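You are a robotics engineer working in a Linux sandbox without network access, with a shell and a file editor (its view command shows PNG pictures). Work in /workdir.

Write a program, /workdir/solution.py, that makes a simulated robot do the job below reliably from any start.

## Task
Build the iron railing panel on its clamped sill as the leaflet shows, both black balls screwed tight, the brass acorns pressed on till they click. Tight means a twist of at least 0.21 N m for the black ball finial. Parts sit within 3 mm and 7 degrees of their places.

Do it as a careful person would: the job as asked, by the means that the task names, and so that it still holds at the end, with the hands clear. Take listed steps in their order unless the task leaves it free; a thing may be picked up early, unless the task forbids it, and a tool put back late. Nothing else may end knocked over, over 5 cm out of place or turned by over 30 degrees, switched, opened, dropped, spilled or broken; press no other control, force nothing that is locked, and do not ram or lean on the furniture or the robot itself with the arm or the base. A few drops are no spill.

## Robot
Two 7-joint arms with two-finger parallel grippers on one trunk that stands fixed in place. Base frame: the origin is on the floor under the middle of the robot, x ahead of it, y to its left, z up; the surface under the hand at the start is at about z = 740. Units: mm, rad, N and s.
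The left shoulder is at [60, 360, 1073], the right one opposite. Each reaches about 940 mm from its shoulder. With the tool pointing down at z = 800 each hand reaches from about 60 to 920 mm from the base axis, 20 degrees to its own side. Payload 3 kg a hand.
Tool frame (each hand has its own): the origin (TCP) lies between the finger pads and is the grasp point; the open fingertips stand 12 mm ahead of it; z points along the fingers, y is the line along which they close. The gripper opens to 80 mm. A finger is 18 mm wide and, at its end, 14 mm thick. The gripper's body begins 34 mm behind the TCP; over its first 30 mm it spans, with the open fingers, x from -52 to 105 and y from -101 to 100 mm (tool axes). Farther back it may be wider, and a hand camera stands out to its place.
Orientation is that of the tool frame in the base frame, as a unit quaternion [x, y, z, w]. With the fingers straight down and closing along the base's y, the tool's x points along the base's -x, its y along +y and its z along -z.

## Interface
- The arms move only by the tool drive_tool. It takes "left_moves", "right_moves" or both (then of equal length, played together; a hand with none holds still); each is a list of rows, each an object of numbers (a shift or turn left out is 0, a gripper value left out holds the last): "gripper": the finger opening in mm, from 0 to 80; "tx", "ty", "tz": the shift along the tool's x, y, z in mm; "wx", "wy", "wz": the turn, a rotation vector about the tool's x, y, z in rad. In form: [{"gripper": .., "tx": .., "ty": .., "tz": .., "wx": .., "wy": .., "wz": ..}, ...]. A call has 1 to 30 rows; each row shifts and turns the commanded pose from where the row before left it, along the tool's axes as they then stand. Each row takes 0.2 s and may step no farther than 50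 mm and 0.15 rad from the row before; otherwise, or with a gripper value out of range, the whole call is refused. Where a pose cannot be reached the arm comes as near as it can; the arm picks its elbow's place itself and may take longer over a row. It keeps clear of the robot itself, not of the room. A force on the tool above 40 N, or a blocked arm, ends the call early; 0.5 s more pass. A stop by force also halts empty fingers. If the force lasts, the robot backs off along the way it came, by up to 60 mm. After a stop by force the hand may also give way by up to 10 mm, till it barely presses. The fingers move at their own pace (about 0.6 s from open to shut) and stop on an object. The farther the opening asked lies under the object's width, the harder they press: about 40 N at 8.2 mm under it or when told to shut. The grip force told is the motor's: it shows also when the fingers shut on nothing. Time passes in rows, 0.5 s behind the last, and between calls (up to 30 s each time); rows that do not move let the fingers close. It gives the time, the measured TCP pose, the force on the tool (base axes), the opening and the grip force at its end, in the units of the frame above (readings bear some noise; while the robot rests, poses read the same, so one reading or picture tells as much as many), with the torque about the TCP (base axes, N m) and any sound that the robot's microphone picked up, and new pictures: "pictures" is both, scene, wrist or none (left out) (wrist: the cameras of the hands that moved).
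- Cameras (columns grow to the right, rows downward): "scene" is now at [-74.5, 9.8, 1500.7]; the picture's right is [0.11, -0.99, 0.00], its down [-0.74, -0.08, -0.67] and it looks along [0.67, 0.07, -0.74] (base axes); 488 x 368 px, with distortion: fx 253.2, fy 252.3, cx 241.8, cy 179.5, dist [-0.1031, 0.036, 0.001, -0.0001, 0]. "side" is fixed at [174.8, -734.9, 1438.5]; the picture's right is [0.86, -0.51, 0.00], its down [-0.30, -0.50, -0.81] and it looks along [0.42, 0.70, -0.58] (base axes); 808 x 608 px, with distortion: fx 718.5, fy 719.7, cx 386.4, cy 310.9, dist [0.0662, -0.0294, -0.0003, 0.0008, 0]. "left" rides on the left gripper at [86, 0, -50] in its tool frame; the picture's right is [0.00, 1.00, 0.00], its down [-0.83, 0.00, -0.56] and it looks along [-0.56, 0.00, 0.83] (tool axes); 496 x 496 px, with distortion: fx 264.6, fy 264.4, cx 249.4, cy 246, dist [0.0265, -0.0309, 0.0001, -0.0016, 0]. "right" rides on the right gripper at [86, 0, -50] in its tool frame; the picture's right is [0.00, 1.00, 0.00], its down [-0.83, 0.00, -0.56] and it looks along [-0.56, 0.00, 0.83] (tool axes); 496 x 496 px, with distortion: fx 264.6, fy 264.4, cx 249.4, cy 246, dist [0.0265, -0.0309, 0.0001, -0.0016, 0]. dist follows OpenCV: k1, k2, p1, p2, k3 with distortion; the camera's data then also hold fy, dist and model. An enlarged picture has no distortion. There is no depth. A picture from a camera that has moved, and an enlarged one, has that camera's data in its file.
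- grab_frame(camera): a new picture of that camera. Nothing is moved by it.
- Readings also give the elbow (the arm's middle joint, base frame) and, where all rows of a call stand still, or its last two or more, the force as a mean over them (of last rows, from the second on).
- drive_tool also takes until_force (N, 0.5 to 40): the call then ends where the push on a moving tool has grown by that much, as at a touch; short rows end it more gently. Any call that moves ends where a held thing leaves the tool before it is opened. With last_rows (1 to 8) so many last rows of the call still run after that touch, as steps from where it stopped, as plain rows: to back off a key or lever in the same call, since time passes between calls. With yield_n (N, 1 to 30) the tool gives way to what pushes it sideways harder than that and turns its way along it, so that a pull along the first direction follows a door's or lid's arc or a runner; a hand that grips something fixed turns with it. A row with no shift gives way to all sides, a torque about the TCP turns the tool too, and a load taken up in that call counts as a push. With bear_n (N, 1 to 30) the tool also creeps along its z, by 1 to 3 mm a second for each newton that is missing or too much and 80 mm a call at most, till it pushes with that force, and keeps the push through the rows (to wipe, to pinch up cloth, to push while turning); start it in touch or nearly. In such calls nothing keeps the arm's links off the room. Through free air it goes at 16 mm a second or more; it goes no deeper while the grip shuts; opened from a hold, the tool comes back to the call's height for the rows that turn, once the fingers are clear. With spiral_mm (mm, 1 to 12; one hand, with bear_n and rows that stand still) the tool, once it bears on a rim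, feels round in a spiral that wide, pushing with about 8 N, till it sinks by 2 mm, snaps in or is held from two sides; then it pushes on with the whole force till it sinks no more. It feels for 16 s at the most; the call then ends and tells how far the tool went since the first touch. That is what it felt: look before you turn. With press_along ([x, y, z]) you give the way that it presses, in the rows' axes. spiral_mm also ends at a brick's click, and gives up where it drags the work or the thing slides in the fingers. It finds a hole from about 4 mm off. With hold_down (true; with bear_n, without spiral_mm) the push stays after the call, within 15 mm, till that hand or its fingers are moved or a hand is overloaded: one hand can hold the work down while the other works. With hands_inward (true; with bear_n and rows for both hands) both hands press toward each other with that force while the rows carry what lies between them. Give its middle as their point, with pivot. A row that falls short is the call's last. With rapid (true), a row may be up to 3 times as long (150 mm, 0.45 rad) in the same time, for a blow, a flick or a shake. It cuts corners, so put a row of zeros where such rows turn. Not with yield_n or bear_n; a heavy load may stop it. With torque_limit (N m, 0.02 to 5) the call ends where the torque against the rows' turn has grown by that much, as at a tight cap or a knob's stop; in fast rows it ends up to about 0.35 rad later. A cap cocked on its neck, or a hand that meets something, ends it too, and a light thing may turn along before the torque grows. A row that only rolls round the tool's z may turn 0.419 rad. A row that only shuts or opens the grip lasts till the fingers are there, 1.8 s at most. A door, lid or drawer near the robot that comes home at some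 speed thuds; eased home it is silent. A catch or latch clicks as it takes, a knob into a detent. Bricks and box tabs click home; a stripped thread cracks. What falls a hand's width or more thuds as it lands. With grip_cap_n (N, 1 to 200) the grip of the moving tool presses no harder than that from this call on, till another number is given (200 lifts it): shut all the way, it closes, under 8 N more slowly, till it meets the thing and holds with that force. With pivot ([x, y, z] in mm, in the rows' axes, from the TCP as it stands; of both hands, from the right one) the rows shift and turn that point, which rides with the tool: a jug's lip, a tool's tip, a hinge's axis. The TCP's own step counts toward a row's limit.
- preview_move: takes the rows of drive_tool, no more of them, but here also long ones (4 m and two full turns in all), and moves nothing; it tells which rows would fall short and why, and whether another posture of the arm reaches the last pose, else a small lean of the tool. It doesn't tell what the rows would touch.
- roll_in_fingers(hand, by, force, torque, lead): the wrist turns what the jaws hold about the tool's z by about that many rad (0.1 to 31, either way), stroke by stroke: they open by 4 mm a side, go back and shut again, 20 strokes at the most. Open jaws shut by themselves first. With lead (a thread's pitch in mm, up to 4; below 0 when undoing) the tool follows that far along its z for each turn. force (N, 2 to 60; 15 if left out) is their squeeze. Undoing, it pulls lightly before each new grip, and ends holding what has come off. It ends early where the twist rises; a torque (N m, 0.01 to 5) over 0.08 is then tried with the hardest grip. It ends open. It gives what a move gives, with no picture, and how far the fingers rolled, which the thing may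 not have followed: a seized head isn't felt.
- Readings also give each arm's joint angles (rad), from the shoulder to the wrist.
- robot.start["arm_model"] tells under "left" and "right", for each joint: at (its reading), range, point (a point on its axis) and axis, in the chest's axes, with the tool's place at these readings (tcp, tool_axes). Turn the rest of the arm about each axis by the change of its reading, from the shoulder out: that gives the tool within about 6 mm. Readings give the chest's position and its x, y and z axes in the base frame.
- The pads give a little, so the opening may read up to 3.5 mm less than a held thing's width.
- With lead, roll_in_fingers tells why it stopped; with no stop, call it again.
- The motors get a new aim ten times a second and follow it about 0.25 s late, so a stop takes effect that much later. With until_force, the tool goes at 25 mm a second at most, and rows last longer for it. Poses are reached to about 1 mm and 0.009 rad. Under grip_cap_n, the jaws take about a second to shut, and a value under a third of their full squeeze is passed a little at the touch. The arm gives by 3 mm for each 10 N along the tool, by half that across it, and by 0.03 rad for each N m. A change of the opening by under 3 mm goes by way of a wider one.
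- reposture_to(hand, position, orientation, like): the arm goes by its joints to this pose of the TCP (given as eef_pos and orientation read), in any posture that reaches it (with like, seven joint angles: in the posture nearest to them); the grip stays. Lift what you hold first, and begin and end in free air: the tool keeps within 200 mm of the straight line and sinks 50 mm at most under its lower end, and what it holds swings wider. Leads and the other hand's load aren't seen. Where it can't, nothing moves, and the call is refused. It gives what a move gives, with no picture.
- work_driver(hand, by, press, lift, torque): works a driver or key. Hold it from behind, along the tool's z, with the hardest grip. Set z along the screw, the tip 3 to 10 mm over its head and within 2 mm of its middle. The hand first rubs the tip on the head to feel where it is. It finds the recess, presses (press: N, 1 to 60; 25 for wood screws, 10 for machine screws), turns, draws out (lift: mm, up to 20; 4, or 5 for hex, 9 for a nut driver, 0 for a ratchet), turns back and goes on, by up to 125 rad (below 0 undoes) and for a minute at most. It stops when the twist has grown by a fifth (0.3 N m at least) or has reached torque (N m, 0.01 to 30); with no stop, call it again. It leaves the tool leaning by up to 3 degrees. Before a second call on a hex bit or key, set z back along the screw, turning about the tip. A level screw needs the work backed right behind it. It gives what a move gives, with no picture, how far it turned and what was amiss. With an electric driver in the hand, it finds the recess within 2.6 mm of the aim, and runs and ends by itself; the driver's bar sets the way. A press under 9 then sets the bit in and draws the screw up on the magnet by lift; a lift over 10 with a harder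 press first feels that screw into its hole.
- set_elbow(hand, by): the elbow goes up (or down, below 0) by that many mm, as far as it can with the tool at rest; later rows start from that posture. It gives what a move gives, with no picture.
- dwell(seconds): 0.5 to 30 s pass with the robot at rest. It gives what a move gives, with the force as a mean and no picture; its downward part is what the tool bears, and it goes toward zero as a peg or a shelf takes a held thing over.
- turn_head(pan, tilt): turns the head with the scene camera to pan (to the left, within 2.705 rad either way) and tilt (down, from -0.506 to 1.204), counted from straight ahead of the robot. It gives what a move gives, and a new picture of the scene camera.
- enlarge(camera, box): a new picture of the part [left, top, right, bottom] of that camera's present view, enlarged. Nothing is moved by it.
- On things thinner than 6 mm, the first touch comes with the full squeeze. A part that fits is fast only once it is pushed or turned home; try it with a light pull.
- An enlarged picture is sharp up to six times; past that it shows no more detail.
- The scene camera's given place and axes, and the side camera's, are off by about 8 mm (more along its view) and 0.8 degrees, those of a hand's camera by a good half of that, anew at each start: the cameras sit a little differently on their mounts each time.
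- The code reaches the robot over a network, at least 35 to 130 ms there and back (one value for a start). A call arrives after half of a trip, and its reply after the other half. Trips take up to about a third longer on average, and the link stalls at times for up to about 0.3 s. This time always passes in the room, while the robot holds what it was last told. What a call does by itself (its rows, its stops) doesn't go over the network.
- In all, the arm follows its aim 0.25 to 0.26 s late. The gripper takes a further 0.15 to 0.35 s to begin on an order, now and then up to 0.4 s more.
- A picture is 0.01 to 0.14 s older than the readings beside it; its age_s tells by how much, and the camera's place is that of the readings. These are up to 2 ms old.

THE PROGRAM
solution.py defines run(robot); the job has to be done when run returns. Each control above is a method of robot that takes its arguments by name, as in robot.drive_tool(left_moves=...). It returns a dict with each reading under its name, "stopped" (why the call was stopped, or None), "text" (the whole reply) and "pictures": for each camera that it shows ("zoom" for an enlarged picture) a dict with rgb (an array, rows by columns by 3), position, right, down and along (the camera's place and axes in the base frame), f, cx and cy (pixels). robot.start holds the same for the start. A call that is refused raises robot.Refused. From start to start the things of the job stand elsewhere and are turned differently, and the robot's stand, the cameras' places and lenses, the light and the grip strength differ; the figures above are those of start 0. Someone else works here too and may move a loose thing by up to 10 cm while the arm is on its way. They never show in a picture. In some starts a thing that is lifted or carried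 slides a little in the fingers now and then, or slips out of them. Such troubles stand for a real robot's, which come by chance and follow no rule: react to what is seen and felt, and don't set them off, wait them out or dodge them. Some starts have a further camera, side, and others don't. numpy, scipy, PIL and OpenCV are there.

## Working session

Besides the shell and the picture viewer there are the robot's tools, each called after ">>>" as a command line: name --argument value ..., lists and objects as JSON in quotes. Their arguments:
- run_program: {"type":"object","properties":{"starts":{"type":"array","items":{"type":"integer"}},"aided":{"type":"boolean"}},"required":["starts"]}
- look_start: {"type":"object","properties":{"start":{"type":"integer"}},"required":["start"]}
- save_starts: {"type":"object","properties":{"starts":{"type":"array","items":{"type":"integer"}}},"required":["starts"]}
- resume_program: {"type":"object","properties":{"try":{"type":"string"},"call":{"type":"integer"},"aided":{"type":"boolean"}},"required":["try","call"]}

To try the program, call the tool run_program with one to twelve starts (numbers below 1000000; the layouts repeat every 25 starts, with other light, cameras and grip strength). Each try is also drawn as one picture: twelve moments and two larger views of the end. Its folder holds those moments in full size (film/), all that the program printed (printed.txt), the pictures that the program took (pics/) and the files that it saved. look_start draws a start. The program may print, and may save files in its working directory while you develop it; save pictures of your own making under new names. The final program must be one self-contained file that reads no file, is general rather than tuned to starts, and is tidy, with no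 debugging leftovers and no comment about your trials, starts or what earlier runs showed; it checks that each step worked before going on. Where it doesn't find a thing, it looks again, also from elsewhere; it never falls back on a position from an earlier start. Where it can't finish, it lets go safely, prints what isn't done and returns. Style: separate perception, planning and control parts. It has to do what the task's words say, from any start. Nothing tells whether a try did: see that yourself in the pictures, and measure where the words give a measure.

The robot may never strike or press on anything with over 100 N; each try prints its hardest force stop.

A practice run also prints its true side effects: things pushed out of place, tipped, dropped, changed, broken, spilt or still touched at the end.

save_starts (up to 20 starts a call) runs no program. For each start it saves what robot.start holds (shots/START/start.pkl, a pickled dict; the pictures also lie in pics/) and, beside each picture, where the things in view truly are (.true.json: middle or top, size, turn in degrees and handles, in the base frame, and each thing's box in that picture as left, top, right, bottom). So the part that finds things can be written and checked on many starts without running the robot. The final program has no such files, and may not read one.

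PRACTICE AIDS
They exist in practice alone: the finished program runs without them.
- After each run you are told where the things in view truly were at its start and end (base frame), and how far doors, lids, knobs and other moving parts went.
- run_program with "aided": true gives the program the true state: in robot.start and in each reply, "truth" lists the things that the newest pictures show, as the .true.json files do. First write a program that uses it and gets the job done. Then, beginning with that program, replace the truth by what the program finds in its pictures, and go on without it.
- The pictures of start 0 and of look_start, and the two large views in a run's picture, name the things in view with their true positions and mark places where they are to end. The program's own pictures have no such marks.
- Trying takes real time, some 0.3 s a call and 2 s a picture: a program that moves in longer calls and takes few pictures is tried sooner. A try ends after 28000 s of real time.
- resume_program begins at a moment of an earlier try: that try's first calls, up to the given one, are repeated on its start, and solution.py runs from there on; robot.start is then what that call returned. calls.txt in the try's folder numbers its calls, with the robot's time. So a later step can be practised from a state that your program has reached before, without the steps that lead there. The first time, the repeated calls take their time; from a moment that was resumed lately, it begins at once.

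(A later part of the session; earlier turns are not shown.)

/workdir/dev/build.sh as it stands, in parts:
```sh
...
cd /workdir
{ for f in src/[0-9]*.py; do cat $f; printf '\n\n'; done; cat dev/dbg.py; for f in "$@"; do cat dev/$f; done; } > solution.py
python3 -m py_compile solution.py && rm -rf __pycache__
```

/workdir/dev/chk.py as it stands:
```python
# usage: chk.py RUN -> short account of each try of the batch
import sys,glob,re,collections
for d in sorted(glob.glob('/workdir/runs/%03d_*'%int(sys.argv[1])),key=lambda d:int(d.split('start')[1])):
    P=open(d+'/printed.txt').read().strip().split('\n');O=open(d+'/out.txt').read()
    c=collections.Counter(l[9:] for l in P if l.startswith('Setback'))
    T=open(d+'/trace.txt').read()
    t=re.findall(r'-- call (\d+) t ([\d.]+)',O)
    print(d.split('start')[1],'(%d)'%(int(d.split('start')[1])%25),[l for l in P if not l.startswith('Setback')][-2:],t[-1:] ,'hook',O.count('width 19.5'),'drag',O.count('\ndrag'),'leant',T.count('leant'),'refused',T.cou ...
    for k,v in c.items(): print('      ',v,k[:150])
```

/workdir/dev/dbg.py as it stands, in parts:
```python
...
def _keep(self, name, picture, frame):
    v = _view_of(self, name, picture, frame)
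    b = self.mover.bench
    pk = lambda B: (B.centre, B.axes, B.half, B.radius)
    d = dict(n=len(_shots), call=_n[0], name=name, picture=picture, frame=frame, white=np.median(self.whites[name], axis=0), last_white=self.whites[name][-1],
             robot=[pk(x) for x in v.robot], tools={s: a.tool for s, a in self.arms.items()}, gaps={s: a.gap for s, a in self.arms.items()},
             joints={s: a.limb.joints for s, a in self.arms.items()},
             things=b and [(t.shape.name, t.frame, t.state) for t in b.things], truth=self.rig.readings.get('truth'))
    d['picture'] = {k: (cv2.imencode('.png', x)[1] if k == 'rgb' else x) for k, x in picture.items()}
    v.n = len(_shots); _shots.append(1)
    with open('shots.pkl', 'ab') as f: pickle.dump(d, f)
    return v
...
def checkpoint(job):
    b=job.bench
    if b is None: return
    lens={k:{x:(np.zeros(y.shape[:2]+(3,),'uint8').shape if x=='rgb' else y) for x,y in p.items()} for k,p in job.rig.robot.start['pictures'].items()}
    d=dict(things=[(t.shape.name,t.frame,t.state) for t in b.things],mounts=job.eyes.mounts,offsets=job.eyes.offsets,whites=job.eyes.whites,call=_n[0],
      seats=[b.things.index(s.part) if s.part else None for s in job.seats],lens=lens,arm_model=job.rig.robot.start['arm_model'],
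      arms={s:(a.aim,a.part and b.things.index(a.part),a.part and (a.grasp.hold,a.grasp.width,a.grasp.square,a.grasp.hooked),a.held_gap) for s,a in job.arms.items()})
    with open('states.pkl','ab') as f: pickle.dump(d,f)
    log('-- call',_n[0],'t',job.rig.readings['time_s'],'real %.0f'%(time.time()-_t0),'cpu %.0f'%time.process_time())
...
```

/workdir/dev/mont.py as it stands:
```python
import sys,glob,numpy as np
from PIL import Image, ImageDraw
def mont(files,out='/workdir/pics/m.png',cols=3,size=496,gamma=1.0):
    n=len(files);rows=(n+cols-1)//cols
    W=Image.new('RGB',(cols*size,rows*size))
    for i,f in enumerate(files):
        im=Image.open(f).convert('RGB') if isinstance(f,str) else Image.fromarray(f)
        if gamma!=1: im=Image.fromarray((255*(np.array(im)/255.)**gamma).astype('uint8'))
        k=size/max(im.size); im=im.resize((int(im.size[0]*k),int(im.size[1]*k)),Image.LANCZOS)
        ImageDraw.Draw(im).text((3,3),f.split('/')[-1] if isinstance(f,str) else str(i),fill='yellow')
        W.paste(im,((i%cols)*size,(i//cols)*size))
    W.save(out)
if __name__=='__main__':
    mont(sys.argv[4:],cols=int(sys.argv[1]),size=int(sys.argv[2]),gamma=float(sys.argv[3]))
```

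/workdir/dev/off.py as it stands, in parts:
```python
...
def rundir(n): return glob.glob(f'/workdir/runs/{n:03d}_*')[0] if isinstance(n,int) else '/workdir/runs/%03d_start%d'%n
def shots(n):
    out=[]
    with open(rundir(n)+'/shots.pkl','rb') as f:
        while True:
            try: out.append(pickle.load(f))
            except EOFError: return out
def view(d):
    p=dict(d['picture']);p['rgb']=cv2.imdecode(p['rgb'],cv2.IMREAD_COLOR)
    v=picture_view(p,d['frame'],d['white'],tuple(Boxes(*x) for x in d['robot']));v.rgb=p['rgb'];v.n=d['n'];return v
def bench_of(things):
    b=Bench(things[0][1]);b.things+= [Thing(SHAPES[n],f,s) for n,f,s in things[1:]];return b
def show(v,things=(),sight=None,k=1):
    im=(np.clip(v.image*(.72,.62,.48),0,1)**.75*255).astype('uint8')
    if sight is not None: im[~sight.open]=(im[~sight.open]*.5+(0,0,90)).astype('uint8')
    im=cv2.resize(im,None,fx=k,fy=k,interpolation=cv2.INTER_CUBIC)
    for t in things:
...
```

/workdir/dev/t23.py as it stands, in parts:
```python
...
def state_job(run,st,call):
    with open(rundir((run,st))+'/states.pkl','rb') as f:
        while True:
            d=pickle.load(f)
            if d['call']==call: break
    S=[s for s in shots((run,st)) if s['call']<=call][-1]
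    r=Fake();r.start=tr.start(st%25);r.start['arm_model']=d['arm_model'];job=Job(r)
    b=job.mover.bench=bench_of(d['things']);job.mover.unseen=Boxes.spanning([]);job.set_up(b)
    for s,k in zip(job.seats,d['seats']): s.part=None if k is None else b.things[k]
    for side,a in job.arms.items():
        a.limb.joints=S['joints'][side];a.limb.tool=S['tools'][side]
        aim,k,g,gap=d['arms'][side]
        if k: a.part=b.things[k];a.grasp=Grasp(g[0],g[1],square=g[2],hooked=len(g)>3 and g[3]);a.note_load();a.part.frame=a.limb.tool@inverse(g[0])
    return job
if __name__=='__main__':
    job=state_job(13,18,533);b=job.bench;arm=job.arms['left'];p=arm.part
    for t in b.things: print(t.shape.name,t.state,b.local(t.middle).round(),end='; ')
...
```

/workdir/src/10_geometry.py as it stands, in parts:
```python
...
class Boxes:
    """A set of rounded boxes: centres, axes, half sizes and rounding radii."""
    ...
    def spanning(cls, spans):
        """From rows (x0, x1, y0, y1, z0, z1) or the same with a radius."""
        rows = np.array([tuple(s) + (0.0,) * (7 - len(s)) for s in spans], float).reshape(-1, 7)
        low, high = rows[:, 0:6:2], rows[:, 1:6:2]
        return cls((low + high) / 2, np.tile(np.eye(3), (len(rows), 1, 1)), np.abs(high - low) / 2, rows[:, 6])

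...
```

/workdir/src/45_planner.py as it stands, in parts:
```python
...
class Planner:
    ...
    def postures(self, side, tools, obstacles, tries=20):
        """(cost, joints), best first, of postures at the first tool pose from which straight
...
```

```bash
cd /workdir; python3 - <<'E'
s=open('dev/dbg.py').read()
s=s.replace("with open('shots.pkl', 'ab') as f: pickle.dump(d, f)","with open('shots%02d.pkl' % (v.n // 40), 'ab') as f: pickle.dump(d, f)")
s=s.replace("arms={s:(a.aim,","joints={s:(a.limb.joints,a.limb.tool) for s,a in job.arms.items()},\n      arms={s:(a.aim,")
open('dev/dbg.py','w').write(s)
s=open('dev/off.py').read()
a=s.index("def shots(n):");b=s.index("def view(d)")
s=s[:a]+'''def shots(n):
    out=[]
    for name in sorted(glob.glob(rundir(n)+'/shots*.pkl')):
        with open(name,'rb') as f:
            while True:
                try: out.append(pickle.load(f))
                except EOFError: break
    return out
def states(n):
    out=[]
    with open(rundir(n)+'/states.pkl','rb') as f:
        while True:
            try: out.append(pickle.load(f))
            except EOFError: return out
'''+s[b:]
open('dev/off.py','w').write(s)
s=open('dev/t23.py').read()
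s=s.replace("    S=[s for s in shots((run,st)) if s['call']<=call][-1]\n","")
s=s.replace("a.limb.joints=S['joints'][side];a.limb.tool=S['tools'][side]\n        aim,k,g,gap=d['arms'][side]","aim,k,g,gap=d['arms'][side]\n        if 'joints' in d: a.limb.joints,a.limb.tool=d['joints'][side]\n        else:\n            P=job.mover.planner.postures(side,[aim],Boxes.spanning([]))\n            if P: a.limb.joints,a.limb.tool=P[0][1],aim")
open('dev/t23.py','w').write(s)
E
cat dev/t6.py | head -30; cat dev/tr.py; ls runs/026_start69 runs/026_start70; cat runs/026_start69/out.txt | head -40; cat runs/026_start69/trace.txt | cut -c1-200 | head -50; df -h /workdir | tail -1
```

```text
from off import *
from t4 import err
class Fake:
    Refused=ValueError
def offline_job(st,key=None):
    key=key or (8,st);S=shots(key);U=pickle.load(open(rundir(key)+'/setup.pkl','rb'))
    r=Fake();r.start=tr.start(st%25);job=Job(r)
    for side,a in job.arms.items(): a.limb.joints=S[0]['joints'][side];a.limb.tool=S[0]['tools'][side]
    b=job.mover.bench=bench_of(U['things']);job.mover.unseen=Boxes.spanning([])
    if 'views' in U:
        V=[view(S[k]) for k in U['views']]
        su=Setup(job.mover,job.eyes,job.lookout);su.place_fixtures(b,V);su.place_parts(b,V)
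    job.set_up(b);return job
if __name__=='__main__':
  for st in map(int,sys.argv[1:]):
    t0=time.time();job=offline_job(st);b=job.bench;T=tr.truth(st);print('setup',time.time()-t0)
    for p in b.things:
        if p.state=='missing':print('MISSING',p.shape.name)
        if p.state!='loose':continue
        t0=time.time();t=job.onward(p);t1=time.time()
        w=t or job.way_round(p)
        print(p.shape.name,b.local(p.middle).round(),*err(p,T),'%.1f %.1f'%(t1-t0,time.time()-t1),w and (w.side,w.berth.kind,b.local(w.berth.frame[:3,3]).round().tolist(),w.grasp.width,w.play,round(w.cost,2),round(lean_of(p.frame@w.grasp.hold),2),round(lean_of(w.berth.frame@w.grasp.hold),2)))
import json,glob,pickle,numpy as np
def truth(s):
    seen={}
    for f in glob.glob(f'/workdir/shots/{s%25}/pics/*.true.json'):
        for t in json.load(open(f))['things']:
            seen[(t['name'],tuple(t.get('centre',t.get('top'))))]=t
    return list(seen.values())
def sill(s):
    b=np.mean([t['centre'] for t in truth(s) if t['name']=='plain end post'],0)
    return np.array([b[0]+60,b[1]-300])
def start(s): return pickle.load(open(f'/workdir/shots/{s}/start.pkl','rb'))
runs/026_start69:
calls.txt
film.png
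out.txt
printed.txt
shots.pkl
solution.py
trace.txt

runs/026_start70:
calls.txt
film.png
out.txt
printed.txt
solution.py
states.pkl
trace.txt
leaflet [284.57   5.69   0.  ] -0.06 1.00 0.90
rack [-14.66 335.14   0.  ] 0.00 1.00 0.89
sill right 0.8592567443847656 [562.4 -27.6 740. ] 1.304512053934559e-15
calibration right (array([-2.65,  0.86,  2.38]), array([-5.17,  0.75,  2.69]), array([565.24, -30.32, 739.31]), 1.7120934840545488, 0.10112213179954001)
TROUBLE the left camera does not show the table 36 
leaflet [284.49   5.75   0.  ] -0.06 1.00 0.90
rack [-13.99 334.64   0.  ] -0.00 1.00 0.90
sill right 0.8699067831039429 [564.8 -30.  740. ] 1.304512053934559e-15
calibration right (array([-2.2 ,  1.8 ,  1.27]), array([-3.63, -0.3 ,  2.81]), array([565.1 , -30.3 , 740.34]), 1.1165699623515049, 0.09275814737862728)
TROUBLE the left camera does not show the table 71 
leaflet [284.26   5.6    0.  ] -0.06 1.00 0.89
rack [-13.89 334.26   0.  ] -0.00 1.00 0.90
sill right 0.8684540390968323 [564.8 -30.  740. ] 1.304512053934559e-15
calibration right (array([-2.45,  0.98,  2.12]), array([-4.89,  1.07,  2.06]), array([565.  , -30.39, 739.46]), 2.0757400323866255, 0.08313809335726914)
TROUBLE the left camera does not show the table 106 
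time 174.25645518302917 10.053387449
1 1/1.4 1.8 drive_tool {'left_moves': 3, 'until_force': 20.0} [[572.0, 299.9, 1035.0], [0.3, 0.3, 0.3], 79.9, 0.0]
2 2/0.9 2.8 drive_tool {'left_moves': 2} [[572.2, 298.7, 1068.7], [-0.1, 0.6, -0.8], 79.9, 0.3]
3 4/1.7 5.1 reposture_to {'hand': 'left'} [[329.9, 344.7, 1130.1], [-0.6, 0.1, 0.5], 79.9, 0.1]
4 7/2.5 7.5 reposture_to {'hand': 'right'} [[329.8, -345.2, 1129.9], [0.3, 0.3, 0.4], 80.1, 0.0]
5 8/1.3 None grab_frame {'camera': 'scene'} []
6 12/2.6 12.2 reposture_to {'hand': 'right'} [[577.3, -17.8, 1020.7], [0.7, -0.8, -0.3], 80.1, 0.1]
7 13/0.5 13.2 dwell {'seconds': 0.5} []
8 15/2.3 None enlarge {'camera': 'right', 'box': [55, 50, 444, 439]} ['1.26 times; it has an f, cx and cy of its own']
9 17/1.9 15.9 reposture_to {'hand': 'right'} [[517.2, -27.3, 887.9], [-0.3, -0.7, 0.1], 80.1, 0.1]
10 18/0.7 16.9 dwell {'seconds': 0.5} []
11 20/1.7 None grab_frame {'camera': 'right'} []
12 22/2.2 19.8 reposture_to {'hand': 'right'} [[549.6, -73.1, 926.9], [-1.5, 0.1, 0.0], 80.1, 0.1]
13 24/1.6 20.9 dwell {'seconds': 0.5} []
14 25/1.7 None enlarge {'camera': 'right', 'box': [64, 61, 434, 431]} ['1.33 times; it has an f, cx and cy of its own']
15 26/1.0 22.6 reposture_to {'hand': 'right'} [[561.1, -25.7, 905.0], [-0.8, -0.2, 0.5], 80.1, 0.0]
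16 27/0.6 23.6 dwell {'seconds': 0.5} []
17 28/1.2 None enlarge {'camera': 'right', 'box': [39, 36, 459, 456]} ['1.15 times; it has an f, cx and cy of its own']
18 31/1.5 26.2 reposture_to {'hand': 'right'} [[550.5, -63.0, 957.2], [-1.1, -0.6, 0.2], 80.1, 0.1]
19 32/1.8 28.2 reposture_to {'hand': 'right'} [[509.5, -60.7, 1032.7], [0.0, -0.4, -0.1], 80.1, 0.1]
20 33/0.6 29.2 dwell {'seconds': 0.5} []
21 34/1.3 None enlarge {'camera': 'right', 'box': [62, 54, 440, 432]} ['1.30 times; it has an f, cx and cy of its own']
22 35/0.8 30.9 reposture_to {'hand': 'right'} [[650.7, -90.3, 1029.0], [0.7, -0.2, -1.1], 80.1, 0.0]
23 36/1.0 31.9 dwell {'seconds': 0.5} []
24 38/1.8 None enlarge {'camera': 'right', 'box': [61, 54, 439, 432]} ['1.30 times; it has an f, cx and cy of its own']
25 40/1.6 34.2 reposture_to {'hand': 'right'} [[509.3, -421.1, 1032.3], [-0.1, -0.7, 0.5], 80.1, 0.1]
26 41/0.7 35.3 dwell {'seconds': 0.5} []
27 42/1.2 None enlarge {'camera': 'right', 'box': [62, 55, 440, 433]} ['1.30 times; it has an f, cx and cy of its own']
28 43/1.4 38.0 reposture_to {'hand': 'right'} [[710.0, -420.3, 1032.4], [0.0, 0.8, 0.1], 80.1, 0.0]
29 45/1.4 39.1 dwell {'seconds': 0.5} []
30 46/1.8 None enlarge {'camera': 'right', 'box': [62, 54, 440, 432]} ['1.30 times; it has an f, cx and cy of its own']
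31 48/1.3 41.5 reposture_to {'hand': 'right'} [[541.7, -373.8, 1188.2], [0.4, -0.4, -0.4], 80.1, 0.1]
32 49/1.6 43.7 reposture_to {'hand': 'right'} [[329.9, -345.3, 1130.0], [-0.1, -0.2, 0.8], 80.1, 0.1]
33 51/1.9 46.0 reposture_to {'hand': 'left'} [[502.6, 188.5, 1168.5], [-0.4, 0.5, -1.6], 79.9, 0.1]
34 53/1.2 48.1 reposture_to {'hand': 'left'} [[582.7, -30.2, 1020.7], [-0.2, 0.8, 0.8], 79.9, 0.1]
35 53/0.7 49.1 dwell {'seconds': 0.5} []
36 56/2.5 None enlarge {'camera': 'left', 'box': [54, 50, 443, 439]} ['1.26 times; it has an f, cx and cy of its own']
37 56/0.7 50.2 drive_tool {'left_moves': 2} [[584.1, -28.0, 1070.7], [-0.8, -0.6, -0.9], 79.9, 0.0]
38 58/1.5 52.4 reposture_to {'hand': 'left'} [[500.0, 187.9, 1192.5], [-0.3, -0.2, 0.0], 79.9, 0.1]
39 60/1.4 54.5 reposture_to {'hand': 'left'} [[329.4, 345.2, 1130.1], [0.3, -0.1, -0.5], 79.9, 0.1]
40 62/2.0 None grab_frame {'camera': 'scene'} []
41 65/2.2 59.0 reposture_to {'hand': 'right'} [[577.2, -17.8, 1020.8], [-0.5, 0.0, -0.1], 80.1, 0.0]
42 66/0.7 60.1 dwell {'seconds': 0.5} []
43 67/1.5 None enlarge {'camera': 'right', 'box': [56, 48, 447, 439]} ['1.25 times; it has an f, cx and cy of its own']
44 70/2.0 62.7 reposture_to {'hand': 'right'} [[519.5, -29.8, 887.7], [-0.4, -0.3, -0.4], 80.1, 0.0]
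45 71/0.8 63.8 dwell {'seconds': 0.5} []
46 72/1.2 None grab_frame {'camera': 'right'} []
47 74/1.9 66.6 reposture_to {'hand': 'right'} [[552.2, -75.9, 927.3], [-0.8, 0.2, 0.9], 80.1, 0.1]
48 75/1.2 67.7 dwell {'seconds': 0.5} []
49 76/0.9 None enlarge {'camera': 'right', 'box': [65, 57, 438, 430]} ['1.32 times; it has an f, cx and cy of its own']
50 77/0.9 69.4 reposture_to {'hand': 'right'} [[563.5, -27.6, 905.2], [0.8, 0.3, -0.3], 80.1, 0.1]
/dev/vda        252G  2.1G   80G   3% /
```

```bash
cd /workdir; sed -n 545,592p runs/026_start70/trace.txt | cut -c1-420
```

```text
545 1101/1.4 928.3 drive_tool {'right_moves': [{'gripper': 39.0}]} [[448.9, -80.9, 914.3], [-0.5, 0.0, 0.6], 39.1, 0.1]
546 1101/0.7 929.0 drive_tool {'right_moves': [{'tx': 0.028, 'ty': 0.083, 'tz': -0.0, 'wx': -0.002, 'wz': 0.001}]} [[448.5, -82.3, 914.1], [-0.1, -0.9, -0.2], 39.1, 0.0]
547 1106/4.4 935.6 drive_tool {'right_moves': 30, 'until_force': 5.0} [[448.3, -81.3, 767.6], [0.0, 0.6, -0.2], 39.1, 0.0]
548 1106/0.7 936.6 drive_tool {'right_moves': 2, 'until_force': 5.0} [[448.0, -81.9, 757.7], [-0.8, 0.1, 0.2], 39.1, 0.1]
549 1108/1.7 937.8 drive_tool {'right_moves': [{'gripper': 0.0}]} [[448.2, -81.8, 757.8], [0.9, -0.3, 0.0], 24.7, 39.0]
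550 1115/6.5 941.0 drive_tool {'right_moves': 13} [[448.3, -79.7, 912.3], [-0.1, 0.3, -5.4], 24.7, 39.5]
551 1118/2.6 942.2 reposture_to {'hand': 'right'} [[448.0, -80.3, 957.2], [1.1, 0.9, -5.0], 24.7, 38.9]
552 1121/3.6 943.7 reposture_to {'hand': 'right'} [[565.7, -80.9, 957.1], [-0.2, 1.0, -4.1], 24.7, 39.2]
553 1123/1.9 944.8 dwell {'seconds': 0.5} []
554 1125/1.8 None grab_frame {'camera': 'right'} []
555 1128/2.9 946.7 drive_tool {'left_moves': [{'gripper': 80.0}]} [[330.3, 344.9, 1129.6], [0.1, 0.2, -1.2], 79.8, 0.0]
556 1131/2.7 948.2 reposture_to {'hand': 'left'} ['the left forearm leant on something, up to 34 N', 'stops so far: 1', 'stopped (left hand): the arm was blocked; the commanded pose is now the measured one', [359.9, 304.4, 1129.9], [0.6, -1.6, -1.4], 79.8, 0.2]
557 1137/4.0 950.3 reposture_to {'hand': 'right'} ['the left forearm leant on something, up to 13 N', 'stops so far: 1', [424.7, -104.4, 958.0], [1.0, -0.2, -4.5], 24.7, 39.2]
558 1140/3.0 951.8 reposture_to {'hand': 'right'} ['the left forearm leant on something, up to 7 N', 'stops so far: 1', [425.0, -104.7, 806.1], [0.0, 0.0, -4.1], 24.7, 39.2]
559 1147/7.6 956.1 drive_tool {'right_moves': 18, 'until_force': 3.0} ['the left forearm leant on something, up to 8 N', 'stops so far: 1', "stopped in row 18 (right hand): the force on the tool changed by as much as was asked; the commanded pose now lies on the row's line, as far along as the tool got", [424.7, -105.0, 757.8], [0.1, 0.9, -4.7], 24.7, 38.9]
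560 1149/1.6 957.3 drive_tool {'right_moves': [{'gripper': 39.0}]} ['the left forearm leant on something, up to 5 N', 'stops so far: 1', [424.9, -105.0, 757.9], [-0.5, -0.3, 0.0], 38.7, 0.1]
561 1150/1.1 958.7 drive_tool {'right_moves': 4} ['the left forearm leant on something, up to 8 N', 'stops so far: 1', [424.9, -105.8, 805.0], [-0.2, -0.9, -0.8], 38.7, 0.0]
562 1151/1.2 960.5 drive_tool {'right_moves': [{'gripper': 80.0}]} ['the left forearm leant on something, up to 5 N', 'stops so far: 1', [425.0, -106.0, 804.9], [0.2, 0.1, -0.3], 79.8, 0.0]
563 1153/1.7 963.1 reposture_to {'hand': 'right'} ['the left forearm leant on something, up to 5 N', 'stops so far: 1', [412.0, -104.5, 916.0], [0.1, -0.2, -0.1], 79.8, 0.0]
564 1154/0.9 964.2 dwell {'seconds': 0.5} ['the left forearm leant on something, up to 5 N', 'stops so far: 1']
565 1155/1.2 None enlarge {'camera': 'right', 'box': [43, 38, 453, 448]} ['1.19 times; it has an f, cx and cy of its own']
566 1157/1.6 966.9 reposture_to {'hand': 'right'} ['the left forearm leant on something, up to 7 N', 'stops so far: 1', [435.3, -130.2, 914.9], [0.4, 1.3, -0.5], 79.8, 0.1]
567 1159/2.3 969.1 reposture_to {'hand': 'right'} ['the left forearm leant on something, up to 7 N', 'stops so far: 1', [454.3, -155.9, 915.8], [-0.1, 0.1, 0.0], 79.8, 0.1]
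568 1160/0.6 969.9 reposture_to {'hand': 'right'} ['the left forearm leant on something, up to 5 N', 'stops so far: 1', [454.7, -156.0, 905.1], [-0.1, 1.1, -0.6], 79.8, 0.0]
569 1161/0.6 971.0 dwell {'seconds': 0.5} ['the left forearm leant on something, up to 5 N', 'stops so far: 1']
570 1162/1.4 None enlarge {'camera': 'right', 'box': [42, 38, 452, 448]} ['1.19 times; it has an f, cx and cy of its own']
571 1168/3.5 975.4 reposture_to {'hand': 'right'} ['the left forearm leant on something, up to 5 N', 'stops so far: 1', [502.4, -59.8, 944.9], [-0.2, -1.0, -0.8], 79.8, 0.0]
572 1169/0.8 976.5 dwell {'seconds': 0.5} ['the left forearm leant on something, up to 5 N', 'stops so far: 1']
573 1170/1.4 None enlarge {'camera': 'right', 'box': [77, 73, 418, 414]} ['1.45 times; it has an f, cx and cy of its own']
574 1191/7.9 988.8 reposture_to {'hand': 'right'} ['the left forearm leant on something, up to 7 N', 'stops so far: 1', [463.6, -79.9, 948.4], [-0.1, 0.1, 0.4], 79.8, 0.0]
575 1193/1.7 991.0 reposture_to {'hand': 'right'} ['the left forearm leant on something, up to 7 N', 'stops so far: 1', [424.9, -104.5, 945.5], [1.0, 0.7, 0.2], 79.8, 0.1]
576 1194/1.3 992.4 reposture_to {'hand': 'right'} ['the left forearm leant on something, up to 6 N', 'stops so far: 1', [424.8, -104.6, 806.8], [-0.7, 0.7, -0.1], 79.8, 0.0]
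577 1196/1.6 993.5 dwell {'seconds': 0.5} ['stops so far: 1']
578 1197/1.3 None grab_frame {'camera': 'right'} []
579 1199/1.4 995.5 drive_tool {'right_moves': [{'gripper': 39.0}]} ['the left forearm leant on something, up to 5 N', 'stops so far: 1', [424.8, -104.6, 807.0], [-0.7, 0.4, 0.0], 39.6, 0.1]
580 1200/0.8 996.2 drive_tool {'right_moves': [{'tx': 0.004, 'ty': 0.216, 'wz': 0.001}]} ['the left forearm leant on something, up to 5 N', 'stops so far: 1', [424.8, -104.5, 807.0], [-0.4, 0.7, 0.4], 39.6, 0.0]
581 1202/2.2 998.8 drive_tool {'right_moves': 10, 'until_force': 5.0} ['the left forearm leant on something, up to 5 N', 'stops so far: 1', [425.0, -105.1, 759.3], [-0.1, 0.4, 0.5], 39.6, 0.0]
582 1204/2.2 1000.0 drive_tool {'right_moves': [{'gripper': 0.0}]} ['the left forearm leant on something, up to 5 N', 'stops so far: 1', [424.7, -105.3, 759.3], [-0.7, -0.5, 0.4], 24.6, 39.2]
583 1208/3.5 1001.4 drive_tool {'right_moves': 4} ['the left forearm leant on something, up to 7 N', 'stops so far: 1', [424.7, -104.5, 806.8], [0.5, 0.5, -5.2], 24.6, 39.1]
584 1212/4.1 1003.0 reposture_to {'hand': 'right'} ['the left forearm leant on something, up to 8 N', 'stops so far: 1', [423.8, -105.3, 959.0], [0.8, -0.3, -5.2], 24.6, 38.8]
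585 1216/3.8 1004.5 reposture_to {'hand': 'right'} ['the left forearm leant on something, up to 5 N', 'stops so far: 1', [565.3, -81.3, 959.2], [-0.6, 0.8, -4.2], 24.6, 39.3]
586 1218/2.1 1005.6 dwell {'seconds': 0.5} ['stops so far: 1']
587 1219/1.5 None grab_frame {'camera': 'right'} []
588 1223/3.4 1007.7 reposture_to {'hand': 'left'} ['the left forearm leant on something, up to 10 N', 'stops so far: 1', [370.5, 32.1, 1118.7], [0.5, 0.4, 0.6], 79.8, 0.1]
589 1225/1.4 1008.8 dwell {'seconds': 0.5} ['stops so far: 1']
590 1226/1.6 None enlarge {'camera': 'left', 'box': [107, 104, 390, 387]} ['1.76 times; it has an f, cx and cy of its own']
591 1229/1.9 1010.3 drive_tool {'right_moves': [{'tx': -1.204, 'ty': -0.465, 'tz': -0.315, 'wy': 0.003, 'wz': -0.004}]} ['stops so far: 1', [565.2, -80.2, 959.5], [0.5, 0.0, -5.2], 24.6, 38.9]
592 1244/14.9 1016.2 drive_tool {'right_moves': 26, 'until_force': 4.0} ['stops so far: 1', "stopped in row 26 (right hand): the force on the tool changed by as much as was asked; the commanded pose now lies on the row's line, as far along as the tool got", [566.0, -79.9, 911.1], [0.1, -0.1, -3.3], 24.6, 39.1]
```

```bash
cd /workdir; grep -n "reposture_to" runs/026_start70/calls.txt | grep left | awk -F: '$1>500 && $1<600' | cut -c1-400; sed -n 1,3p runs/026_start70/calls.txt | cut -c1-300; grep -l leant runs/*/trace.txt; sed -n 525,545p runs/026_start70/trace.txt | cut -c1-200
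```

```text
1 1.0 s drive_tool
2 2.0 s drive_tool
3 2.8 s drive_tool
runs/010_start11/trace.txt
runs/010_start18/trace.txt
runs/026_start70/trace.txt
525 1043/1.3 884.4 drive_tool {'left_moves': 4} [[420.5, -79.9, 813.9], [-0.6, -0.1, -0.2], 38.9, 0.0]
526 1046/2.5 887.7 reposture_to {'hand': 'left'} [[329.7, 344.8, 1129.7], [0.0, 0.0, -0.5], 38.9, 0.1]
527 1049/2.6 890.3 reposture_to {'hand': 'right'} [[412.0, -79.8, 918.1], [1.0, 0.5, -0.3], 79.9, 0.0]
528 1050/0.9 891.4 dwell {'seconds': 0.5} []
529 1051/1.5 None enlarge {'camera': 'right', 'box': [42, 36, 452, 446]} ['1.19 times; it has an f, cx and cy of its own']
530 1054/2.6 894.4 reposture_to {'hand': 'right'} [[445.6, -93.5, 947.9], [0.6, 0.7, 0.6], 79.9, 0.0]
531 1057/2.8 897.0 reposture_to {'hand': 'right'} [[476.0, -109.9, 979.2], [-0.2, -0.5, -0.4], 79.9, 0.1]
532 1058/1.0 898.0 reposture_to {'hand': 'right'} [[475.7, -109.5, 907.2], [-0.5, -0.6, 0.4], 79.9, 0.0]
533 1059/0.6 899.1 dwell {'seconds': 0.5} []
534 1060/1.2 None enlarge {'camera': 'right', 'box': [42, 37, 452, 447]} ['1.19 times; it has an f, cx and cy of its own']
535 1064/2.2 902.5 reposture_to {'hand': 'right'} [[464.9, -69.4, 907.3], [-0.1, 0.0, -0.1], 79.9, 0.1]
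536 1065/1.6 904.0 reposture_to {'hand': 'right'} [[453.9, -28.5, 907.6], [-0.5, -0.5, 0.1], 79.9, 0.1]
537 1066/0.5 904.8 reposture_to {'hand': 'right'} [[454.0, -28.4, 906.7], [0.1, -0.2, 0.0], 79.9, 0.1]
538 1067/0.8 905.9 dwell {'seconds': 0.5} []
539 1068/1.2 None enlarge {'camera': 'right', 'box': [43, 37, 453, 447]} ['1.19 times; it has an f, cx and cy of its own']
540 1093/7.8 920.0 reposture_to {'hand': 'right'} [[453.8, -29.3, 913.9], [0.3, -0.5, -1.0], 79.9, 0.1]
541 1095/1.6 922.4 reposture_to {'hand': 'right'} [[450.1, -56.8, 908.5], [-0.7, -0.7, 0.2], 79.9, 0.1]
542 1097/1.7 924.8 reposture_to {'hand': 'right'} [[449.0, -81.0, 914.3], [0.5, 1.1, 0.4], 79.9, 0.1]
543 1097/0.8 925.9 dwell {'seconds': 0.5} []
544 1099/1.3 None grab_frame {'camera': 'right'} []
545 1101/1.4 928.3 drive_tool {'right_moves': [{'gripper': 39.0}]} [[448.9, -80.9, 914.3], [-0.5, 0.0, 0.6], 39.1, 0.1]
```

```bash
cd /workdir; cat runs/026_start66/printed.txt | tail -30; grep -v "^  perch" runs/026_start66/out.txt | cut -c1-220 | sed -n 20,140p
```

```text
Setback: the scroll is no longer where it was.
Setback: the scroll has slipped in the right hand.
Setback: no scroll can be taken hold of.
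Setback: no scroll can be taken hold of.
Setback: no scroll can be taken hold of.
Setback: no scroll can be taken hold of.
Setback: no scroll can be taken hold of.
Setback: no scroll can be taken hold of.
Setback: no scroll can be taken hold of.
Setback: no scroll can be taken hold of.
Setback: no scroll can be taken hold of.
Not done: 1 x scroll, 3 x bar, 2 x post, 1 x rail, 2 x ball, 3 x acorn not fitted.
  found? scroll [-78.64 -86.82  13.88] 0.58 0.89
-- call 58 t 78.9 real 149 cpu 18
inspect scroll [17, 18, 19] 0.93 0.77 [-79.18 -87.46  12.82] (1.39197762187503, 0.013332192747886815)
transfer scroll [-79.18 -87.46  12.82] -> table [ 185.   -499.5     7.75] right width 16 cost 3.05 leans 0.20 0.00
still there scroll 20 0.83 0.72 0.6
grip scroll right short 0.3 gap 15.8 of 16.0 [-0.9  0.7  0. ] lean 0.19
set down scroll [ 185.   -499.5     7.75] short 0.4
inspect scroll [21, 22] 1.00 0.87 [ 184.72 -475.16    7.75] (0.1770060325706112, 0.00863008461338197)
-- call 90 t 153.1 real 228 cpu 30
inspect ball [23, 24, 25] 1.00 0.80 [-67.47  72.4   19.  ] (0.4929395248831983, 0.037970676681737286)
transfer ball [-67.47  72.4   19.  ] -> table [-165.  250.    0.] left width 28 cost 2.12 leans 0.00 0.00
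still there ball 26 1.00 0.91 0.8
grip ball left short 1.0 gap 28.2 of 28.0 [ 0.4 -0.4 -0.5] lean 0.00
set down ball [-165.  250.    0.] short -0.2
inspect ball [27, 28] 1.00 0.85 [-164.89  250.05   19.  ] (0.12192570145916763, 0.016813758210931486)
-- call 125 t 224.8 real 300 cpu 40
inspect ball [29, 30] 1.00 0.92 [ 58.62 188.38  19.  ] (0.48178919235745155, 0.01761819022034949)
transfer ball [ 58.62 188.38  19.  ] -> table [235. 400.   0.] left width 28 cost 2.71 leans 0.00 0.00
still there ball 31 1.00 0.88 0.3
grip ball left short -0.6 gap 28.5 of 28.0 [ 0.8 -0.3 -0.7] lean 0.00
set down ball [235. 400.   0.] short 0.0
inspect ball [32, 33] 1.00 0.82 [235.43 400.22  19.  ] (0.4822589748680025, 0.009464969161147866)
-- call 159 t 302.5 real 420 cpu 62
-- call 159 t 302.5 real 433 cpu 68
inspect scroll [34, 35] 1.00 0.88 [ 158.03 -252.45    7.75] (0.848101995230526, 0.0021252101138667483)
inspect scroll [36, 37] 1.00 0.86 [-129.62 -409.73    7.75] (4.727498840743035, 0.07609001162631436)
transfer scroll [-129.62 -409.73    7.75] -> seat [  0.  112.5  28.8] right width 52 cost 6.48 leans 0.52 1.05
still there scroll 38 1.00 0.98 1.0
grip scroll right short 0.1 gap 51.6 of 52.0 [ 0.7 -0.7 -0.2] lean 0.52
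held scroll [39, 40] 0.48 0.97 slide [-0.27  0.59  0.81] turn [-3.26 67.67  0.75]
held scroll [41, 42] 0.43 0.96 slide [-0.48  0.12  0.4 ] turn [-4.83 -2.35 -5.36]
insert scroll [  0.  112.5  28.8] short -0.7 [-0.9 -2.5  2.9] lean 0.98
seated? scroll [43, 44] 0.44 1.00 [-0.09  0.53  0.04] lean 0.003
-- call 216 t 397.9 real 539 cpu 75
inspect scroll [45, 46] 1.00 0.85 [ -20.5  -505.27    7.75] (0.5183807093092923, 0.001409064602444626)
transfer scroll [ -20.5  -505.27    7.75] -> seat [ 0.  37.5 28.8] right width 52 cost 4.08 leans 0.52 1.05
still there scroll 47 1.00 0.99 0.9
grip scroll right short 0.1 gap 51.5 of 52.0 [-0.8 -0.6  0.5] lean 0.52
held scroll [48, 49] 0.45 0.98 slide [-0.4   0.55  0.67] turn [ -7.   -11.07  -2.84]
insert scroll [ 0.  37.5 28.8] short -0.6 [-0.6 -0.7  0.3] lean 1.06
seated? scroll [50, 51] 0.48 1.00 [-0.33  0.75  0.31] lean 0.004
-- call 254 t 463.4 real 615 cpu 80
transfer scroll [ 184.72 -475.16    7.75] -> seat [  0.  -37.5  28.8] right width 52 cost 4.64 leans 0.26 1.31
still there scroll 52 1.00 0.00 0.0
TROUBLE the scroll is no longer where it was 258 
-- call 258 t 470.5 real 622 cpu 81
inspect scroll [53, 54, 55] 1.00 0.00 [ 184.72 -475.16    7.75] (8.514389492125093e-06, 8.70440218576637e-07)
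  again 0.57 0.08 [ 213.58 -484.32   19.75]
  found? scroll [ 272.56 -515.35    6.45] 1.00 0.98
-- call 304 t 546.9 real 709 cpu 98
inspect scroll [66, 67] 1.00 0.88 [ 271.83 -514.61    7.75] (1.4824278165910207, 0.023751272168232036)
transfer scroll [ 158.03 -252.45    7.75] -> table [ 222.25 -396.22    7.75] right width 52 cost 2.58 leans 0.00 0.00
still there scroll 68 1.00 0.89 0.4
grip scroll right short 0.6 gap 51.6 of 52.0 [ 0.9 -0.2  0.1] lean 0.00
TROUBLE the scroll has slipped in the right hand 321 
-- call 321 t 589.2 real 763 cpu 111
  found? scroll [ 200.95 -353.07    7.37] 1.00 0.99
-- call 354 t 631.7 real 809 cpu 117
inspect scroll [79, 80] 1.00 0.85 [ 200.69 -352.69    7.75] (0.45006994978217457, 0.0008004899510001698)
transfer scroll [ 200.69 -352.69    7.75] -> seat [  0.  -37.5  28.8] right width 52 cost 4.86 leans 0.26 1.31
still there scroll 81 1.00 0.82 0.5
grip scroll right short 1.5 gap 51.7 of 52.0 [0.  0.9 0.4] lean 0.26
held scroll [82, 83] 0.59 0.99 slide [0.13 0.48 1.  ] turn [ -0.67 -92.09  -2.29]
held scroll [84, 85] 0.60 0.97 slide [-0.08  0.05  0.16] turn [-0.03  0.81 -2.06]
insert scroll [  0.  -37.5  28.8] short -0.6 [-0.9 -0.7  0.3] lean 1.40
seated? scroll [86, 87] 0.73 1.00 [-0.35  0.27  0.36] lean 0.009
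-- call 405 t 716.3 real 898 cpu 122
drag scroll [ 271.83 -514.61    7.75] [25.  0.  0.] [ 0.  -0.5  0.6] lean 0.40
  dragged [-2.2 -1.   5.3] [25.1 -0.6 -0.1]
-- call 412 t 760.6 real 944 cpu 141
inspect scroll [88, 89] 1.00 0.81 [ 296.84 -515.33    7.75] (0.12598501455637187, 0.004312304863504654)
TROUBLE no scroll can be taken hold of 421 
-- call 421 t 777.2 real 983 cpu 165
inspect scroll [90, 91] 1.00 0.82 [ 296.71 -515.49    7.75] (0.19723335006896592, 0.0005437734101309236)
TROUBLE no scroll can be taken hold of 429 
-- call 429 t 813.5 real 1024 cpu 184
inspect scroll [92, 93] 1.00 0.82 [ 296.74 -515.34    7.75] (0.1533270961388261, 9.992014215857272e-05)
TROUBLE no scroll can be taken hold of 437 
-- call 437 t 844.8 real 1068 cpu 203
inspect scroll [94, 95] 1.00 0.82 [ 296.63 -515.33    7.75] (0.11857929284270967, 2.029592438980607e-05)
TROUBLE no scroll can be taken hold of 445 
-- call 445 t 876.3 real 1119 cpu 224
inspect scroll [96, 97] 1.00 0.82 [ 296.67 -515.39    7.75] (0.07727925710632949, 0.0002154795648421909)
TROUBLE no scroll can be taken hold of 453 
-- call 453 t 910.4 real 1171 cpu 248
inspect scroll [98, 99] 1.00 0.82 [ 296.69 -515.42    7.75] (0.037557813193479596, 2.0687442753912553e-05)
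TROUBLE no scroll can be taken hold of 461 
-- call 461 t 947.6 real 1217 cpu 266
inspect scroll [100, 101] 1.00 0.82 [ 296.87 -515.34    7.75] (0.18876267644896128, 0.00012286807997423426)
TROUBLE no scroll can be taken hold of 469 
-- call 469 t 979.1 real 1256 cpu 282
inspect scroll [102, 103] 1.00 0.83 [ 296.75 -515.45    7.75] (0.15085110618922945, 0.0005165828112899412)
TROUBLE no scroll can be taken hold of 477 
-- call 477 t 1008.4 real 1300 cpu 304
inspect scroll [104, 105] 1.00 0.83 [ 296.87 -515.28    7.75] (0.2043234200921138, 0.00016278313052488303)
TROUBLE no scroll can be taken hold of 485 
-- call 485 t 1042.2 real 1345 cpu 324
-- call 487 t 1065.2 real 1359 cpu 324
time 1359.337791442871 323.634397472
```

```bash
cd /workdir; python3 dev/chk.py 21; python3 dev/chk.py 26; grep -v "^  perch" runs/026_start52/out.txt | cut -c1-200 | awk '/transfer post/{f=1} f' | head -90
```

```text
25 (0) ['The panel is built.'] [('925', '1779.6')] hook 0 drag 0 leant 0 refused 1 thud 0 Traceback 0
       1 there is no place to lay the ball down.
       1 the scroll cannot be put in as it is held.
       1 the rail does not sit in its place.
26 (1) ['Not done: 1 x scroll, 3 x bar, 2 x post, 1 x rail, 2 x ball, 3 x acorn not fitted.'] [('388', '685.6')] hook 0 drag 0 leant 0 refused 0 thud 1 Traceback 0
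       1 the scroll has slipped in the right hand.
       2 the scroll has slipped in the left hand.
       8 no scroll can be taken hold of.
27 (2) ['Not done: 1 x scroll, 3 x bar, 2 x post, 1 x rail, 2 x ball, 3 x acorn not fitted.'] [('355', '580.2')] hook 0 drag 0 leant 0 refused 0 thud 0 Traceback 0
       1 there is no place to lay the ball down.
       11 no scroll can be taken hold of.
28 (3) ['The panel is built.'] [('852', '1726.0')] hook 0 drag 0 leant 0 refused 0 thud 0 Traceback 0
30 (5) ['The panel is built.'] [('940', '1862.8')] hook 0 drag 0 leant 0 refused 2 thud 0 Traceback 0
       1 the rail has slipped in the left hand.
31 (6) ['The panel is built.'] [('926', '1787.2')] hook 0 drag 0 leant 0 refused 0 thud 0 Traceback 0
       1 the scroll cannot be put in as it is held.
33 (8) ['The panel is built.'] [('947', '1796.1')] hook 0 drag 0 leant 0 refused 3 thud 0 Traceback 0
       1 the bar cannot be put in as it is held.
       1 the rail did not go over the pins.
34 (9) ['Not done: 1 x scroll, 3 x bar, 2 x post, 1 x rail, 2 x ball, 3 x acorn not fitted.'] [('338', '596.3')] hook 0 drag 0 leant 0 refused 0 thud 0 Traceback 0
       1 the scroll has slipped in the right hand.
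       11 no scroll can be taken hold of.
35 (10) ['Not done: 1 x rail, 2 x ball, 3 x acorn not fitted.'] [('722', '1206.8')] hook 0 drag 0 leant 0 refused 0 thud 0 Traceback 0
       1 the rail has slipped in the left hand.
       1 the scroll has slipped in the right hand.
       11 no rail can be taken hold of.
38 (13) ['Not done: 1 x scroll, 3 x bar, 2 x post, 1 x rail, 2 x ball, 3 x acorn not fitted.'] [('385', '622.8')] hook 0 drag 0 leant 0 refused 0 thud 1 Traceback 0
       1 the scroll has slipped in the right hand.
       10 no scroll can be taken hold of.
46 (21) ['Not done: 1 x scroll, 3 x bar, 2 x post, 1 x rail, 2 x ball, 3 x acorn not fitted.'] [('316', '538.4')] hook 0 drag 0 leant 0 refused 0 thud 0 Traceback 0
       11 no scroll can be taken hold of.
48 (23) ['The panel is built.'] [('900', '1764.9')] hook 0 drag 0 leant 0 refused 0 thud 0 Traceback 0
       1 there is no place to lay the ball down.
       1 the scroll is no longer where it was.
51 (1) ['The panel is built.'] [('919', '1919.6')] hook 1 drag 0 leant 0 refused 0 thud 0 Traceback 0
       1 the scroll cannot be put in as it is held.
52 (2) ['Not done: 1 x post, 1 x rail, 2 x ball, 3 x acorn not fitted.'] [('679', '1122.9')] hook 1 drag 0 leant 0 refused 0 thud 2 Traceback 9
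       2 the scroll has slipped in the right hand.
       2 the post has slipped in the left hand.
       9 zero-size array to reduction operation maximum which has no identity.
59 (9) ['Not done: 1 x rail, 2 x ball, 3 x acorn not fitted.'] [('697', '1236.1')] hook 1 drag 1 leant 0 refused 0 thud 0 Traceback 0
       2 the rail has slipped in the right hand.
       1 the rail has slipped in the left hand.
       8 no rail can be taken hold of.
60 (10) ['The panel is built.'] [('880', '1793.2')] hook 0 drag 2 leant 0 refused 0 thud 0 Traceback 0
       1 the rail has slipped in the left hand.
63 (13) ['The panel is built.'] [('903', '1807.9')] hook 3 drag 0 leant 0 refused 0 thud 0 Traceback 0
64 (14) ['The panel is built.'] [('906', '1826.2')] hook 1 drag 0 leant 0 refused 1 thud 1 Traceback 0
       1 the scroll has slipped in the right hand.
       1 the acorn has slipped in the right hand.
65 (15) ['The panel is built.'] [('861', '1715.3')] hook 0 drag 0 leant 0 refused 1 thud 0 Traceback 0
66 (16) ['Not done: 1 x scroll, 3 x bar, 2 x post, 1 x rail, 2 x ball, 3 x acorn not fitted.'] [('487', '1065.2')] hook 0 drag 1 leant 0 refused 0 thud 0 Traceback 0
       1 the scroll is no longer where it was.
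       1 the scroll has slipped in the right hand.
       9 no scroll can be taken hold of.
67 (17) ['The panel is built.'] [('881', '1751.1')] hook 0 drag 0 leant 0 refused 7 thud 0 Traceback 0
69 (19) ['Not done: the bench could not be measured, so nothing was built.'] [] hook 0 drag 0 leant 0 refused 0 thud 0 Traceback 0
       3 the left camera does not show the table.
70 (20) ['The panel is built.'] [('936', '1882.2')] hook 0 drag 0 leant 26 refused 0 thud 0 Traceback 0
       1 the fingers did not close on the rail as they should.
       1 the left arm was stopped: stopped (left hand): the arm was blocked; the commanded pose is now the measured one.
71 (21) ['The panel is built.'] [('892', '1744.1')] hook 1 drag 0 leant 0 refused 0 thud 0 Traceback 0
transfer post [-59.62 305.02  94.  ] -> seat [   0.  -150.    28.8] left width 16 cost 0.90 leans 0.00 0.00
still there post 94 0.83 1.00 0.6
grip post left short -0.3 gap 15.8 of 16.0 [-0.6 -0.6  0.3] lean 0.00
TROUBLE the post has slipped in the left hand 515 
-- call 515 t 858.2 real 1002 cpu 113
set down post [185.19 450.    22.01] short 25.7
-- call 519 t 867.5 real 1013 cpu 114
inspect post [95, 96] 0.98 0.89 [-60.12 365.17  94.  ] (0.2616951659839744, 0.0)
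transfer post [-60.12 365.17  94.  ] -> seat [   0.  -150.    28.8] left width 16 cost 0.82 leans 0.00 0.00
still there post 97 1.00 1.00 0.4
grip post left short -0.4 gap 15.8 of 16.0 [ 0.5 -0.8  0.7] lean 0.00
TROUBLE the post has slipped in the left hand 538 
-- call 538 t 897.5 real 1045 cpu 117
  found? post [57.32 64.61  8.96] 0.78 0.99
-- call 545 t 907.7 real 1058 cpu 119
inspect post [100, 101] 1.00 0.92 [56.96 64.96  7.78] (0.8947333415591711, 0.05515555478432539)
inspect post [102, 103, 104] 1.00 0.02 [185.08 448.63  88.  ] (1.372987963567257, 0.0028284376836653384)
  again 1.00 0.46 [157.95 455.78   9.67]
  found? post [120.25 427.02  20.92] 0.78 0.86
-- call 576 t 955.8 real 1110 cpu 122
inspect post [107, 108, 109] 0.84 0.73 [118.91 426.72  23.6 ] (1.4530865485222355, 0.06748493082484107)
transfer post [118.91 426.72  23.6 ] -> seat [  0.  150.   28.8] left width 16 cost 4.15 leans 0.76 1.05
still there post 110 0.79 0.87 1.1
grip post left short 0.5 gap 15.6 of 16.0 [ 0.2 -0.1 -0.3] lean 0.75
held post [111, 112] 0.69 0.84 slide [ 1.21 -0.49  0.48] turn [  -5.73 -546.46   24.96]
held post [113, 114] 0.63 0.80 slide [ 1.07 -0.    1.01] turn [ 1.45  9.42 -1.02]
insert post [  0.  150.   28.8] short 15.5 [-0.2 -0.3 -3.4] lean 0.51
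held post [115, 116] 0.57 0.78 slide [2.17 0.11 1.49] turn [  3.06 -10.62  -1.47]
held post [117, 118] 0.61 0.75 slide [3.35 0.15 6.27] turn [2.28 1.18 1.6 ]
held post [119, 120] 0.69 0.81 slide [-0.41 -0.01  1.67] turn [ 0.15  2.99 -0.13]
insert post [  0.  150.   28.8] short 5.0 [-0.1 -0.1 -3.1] lean 0.50
held post [121, 122] 0.63 0.75 slide [2.54 0.17 1.53] turn [ 1.94 -7.77 -0.94]
held post [123, 124] 0.86 0.89 slide [-0.62 -0.03  2.98] turn [ 0.43  8.89 -0.36]
held post [125, 126] 0.72 0.83 slide [ 0.89  0.03 -0.25] turn [ 0.66 -2.23 -0.33]
insert post [  0.  150.   28.8] short -0.1 [-0.1  0.3 -3.2] lean 0.50
seated? post [127, 128] 0.57 0.92 [-1.22  0.97  1.81] lean 0.001
-- call 677 t 1115.8 real 1315 cpu 134
TROUBLE zero-size array to reduction operation maximum which has no identity 677 Traceback (most recent call last):
  File "solution.py", line 2862, in attempt
    return step(*arguments)
  File "solution.py", line 2806, in advance
    if not self.measured(part) or move(part):
                                  ~~~~^^^^^^
  File "solution.py", line 2732, in move_aside
    drag = self.transfers.drag(part)
  File "solution.py", line 1643, in drag
    tip = np.r_[spot[:2], part.points[near, 2].max()]
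                          ~~~~~~~~~~~~~~~~~~~~~~~~^^
    return umr_maximum(a, axis, None, out, keepdims, initial, where)
ValueError: zero-size array to reduction operation maximum which has no identity

-- call 677 t 1115.8 real 1315 cpu 134
TROUBLE zero-size array to reduction operation maximum which has no identity 677 Traceback (most recent call last):
  File "solution.py", line 2862, in attempt
    return step(*arguments)
  File "solution.py", line 2806, in advance
    if not self.measured(part) or move(part):
                                  ~~~~^^^^^^
  File "solution.py", line 2732, in move_aside
    drag = self.transfers.drag(part)
  File "solution.py", line 1643, in drag
    tip = np.r_[spot[:2], part.points[near, 2].max()]
                          ~~~~~~~~~~~~~~~~~~~~~~~~^^
    return umr_maximum(a, axis, None, out, keepdims, initial, where)
ValueError: zero-size array to reduction operation maximum which has no identity

-- call 677 t 1115.8 real 1316 cpu 135
TROUBLE zero-size array to reduction operation maximum which has no identity 677 Traceback (most recent call last):
  File "solution.py", line 2862, in attempt
    return step(*arguments)
  File "solution.py", line 2806, in advance
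    if not self.measured(part) or move(part):
                                  ~~~~^^^^^^
  File "solution.py", line 2732, in move_aside
    drag = self.transfers.drag(part)
  File "solution.py", line 1643, in drag
    tip = np.r_[spot[:2], part.points[near, 2].max()]
                          ~~~~~~~~~~~~~~~~~~~~~~~~^^
    return umr_maximum(a, axis, None, out, keepdims, initial, where)
ValueError: zero-size array to reduction operation maximum which has no identity

-- call 677 t 1115.8 real 1316 cpu 135
TROUBLE zero-size array to reduction operation maximum which has no identity 677 Traceback (most recent call last):
  File "solution.py", line 2862, in attempt
    return step(*arguments)
  File "solution.py", line 2806, in advance
    if not self.measured(part) or move(part):
```

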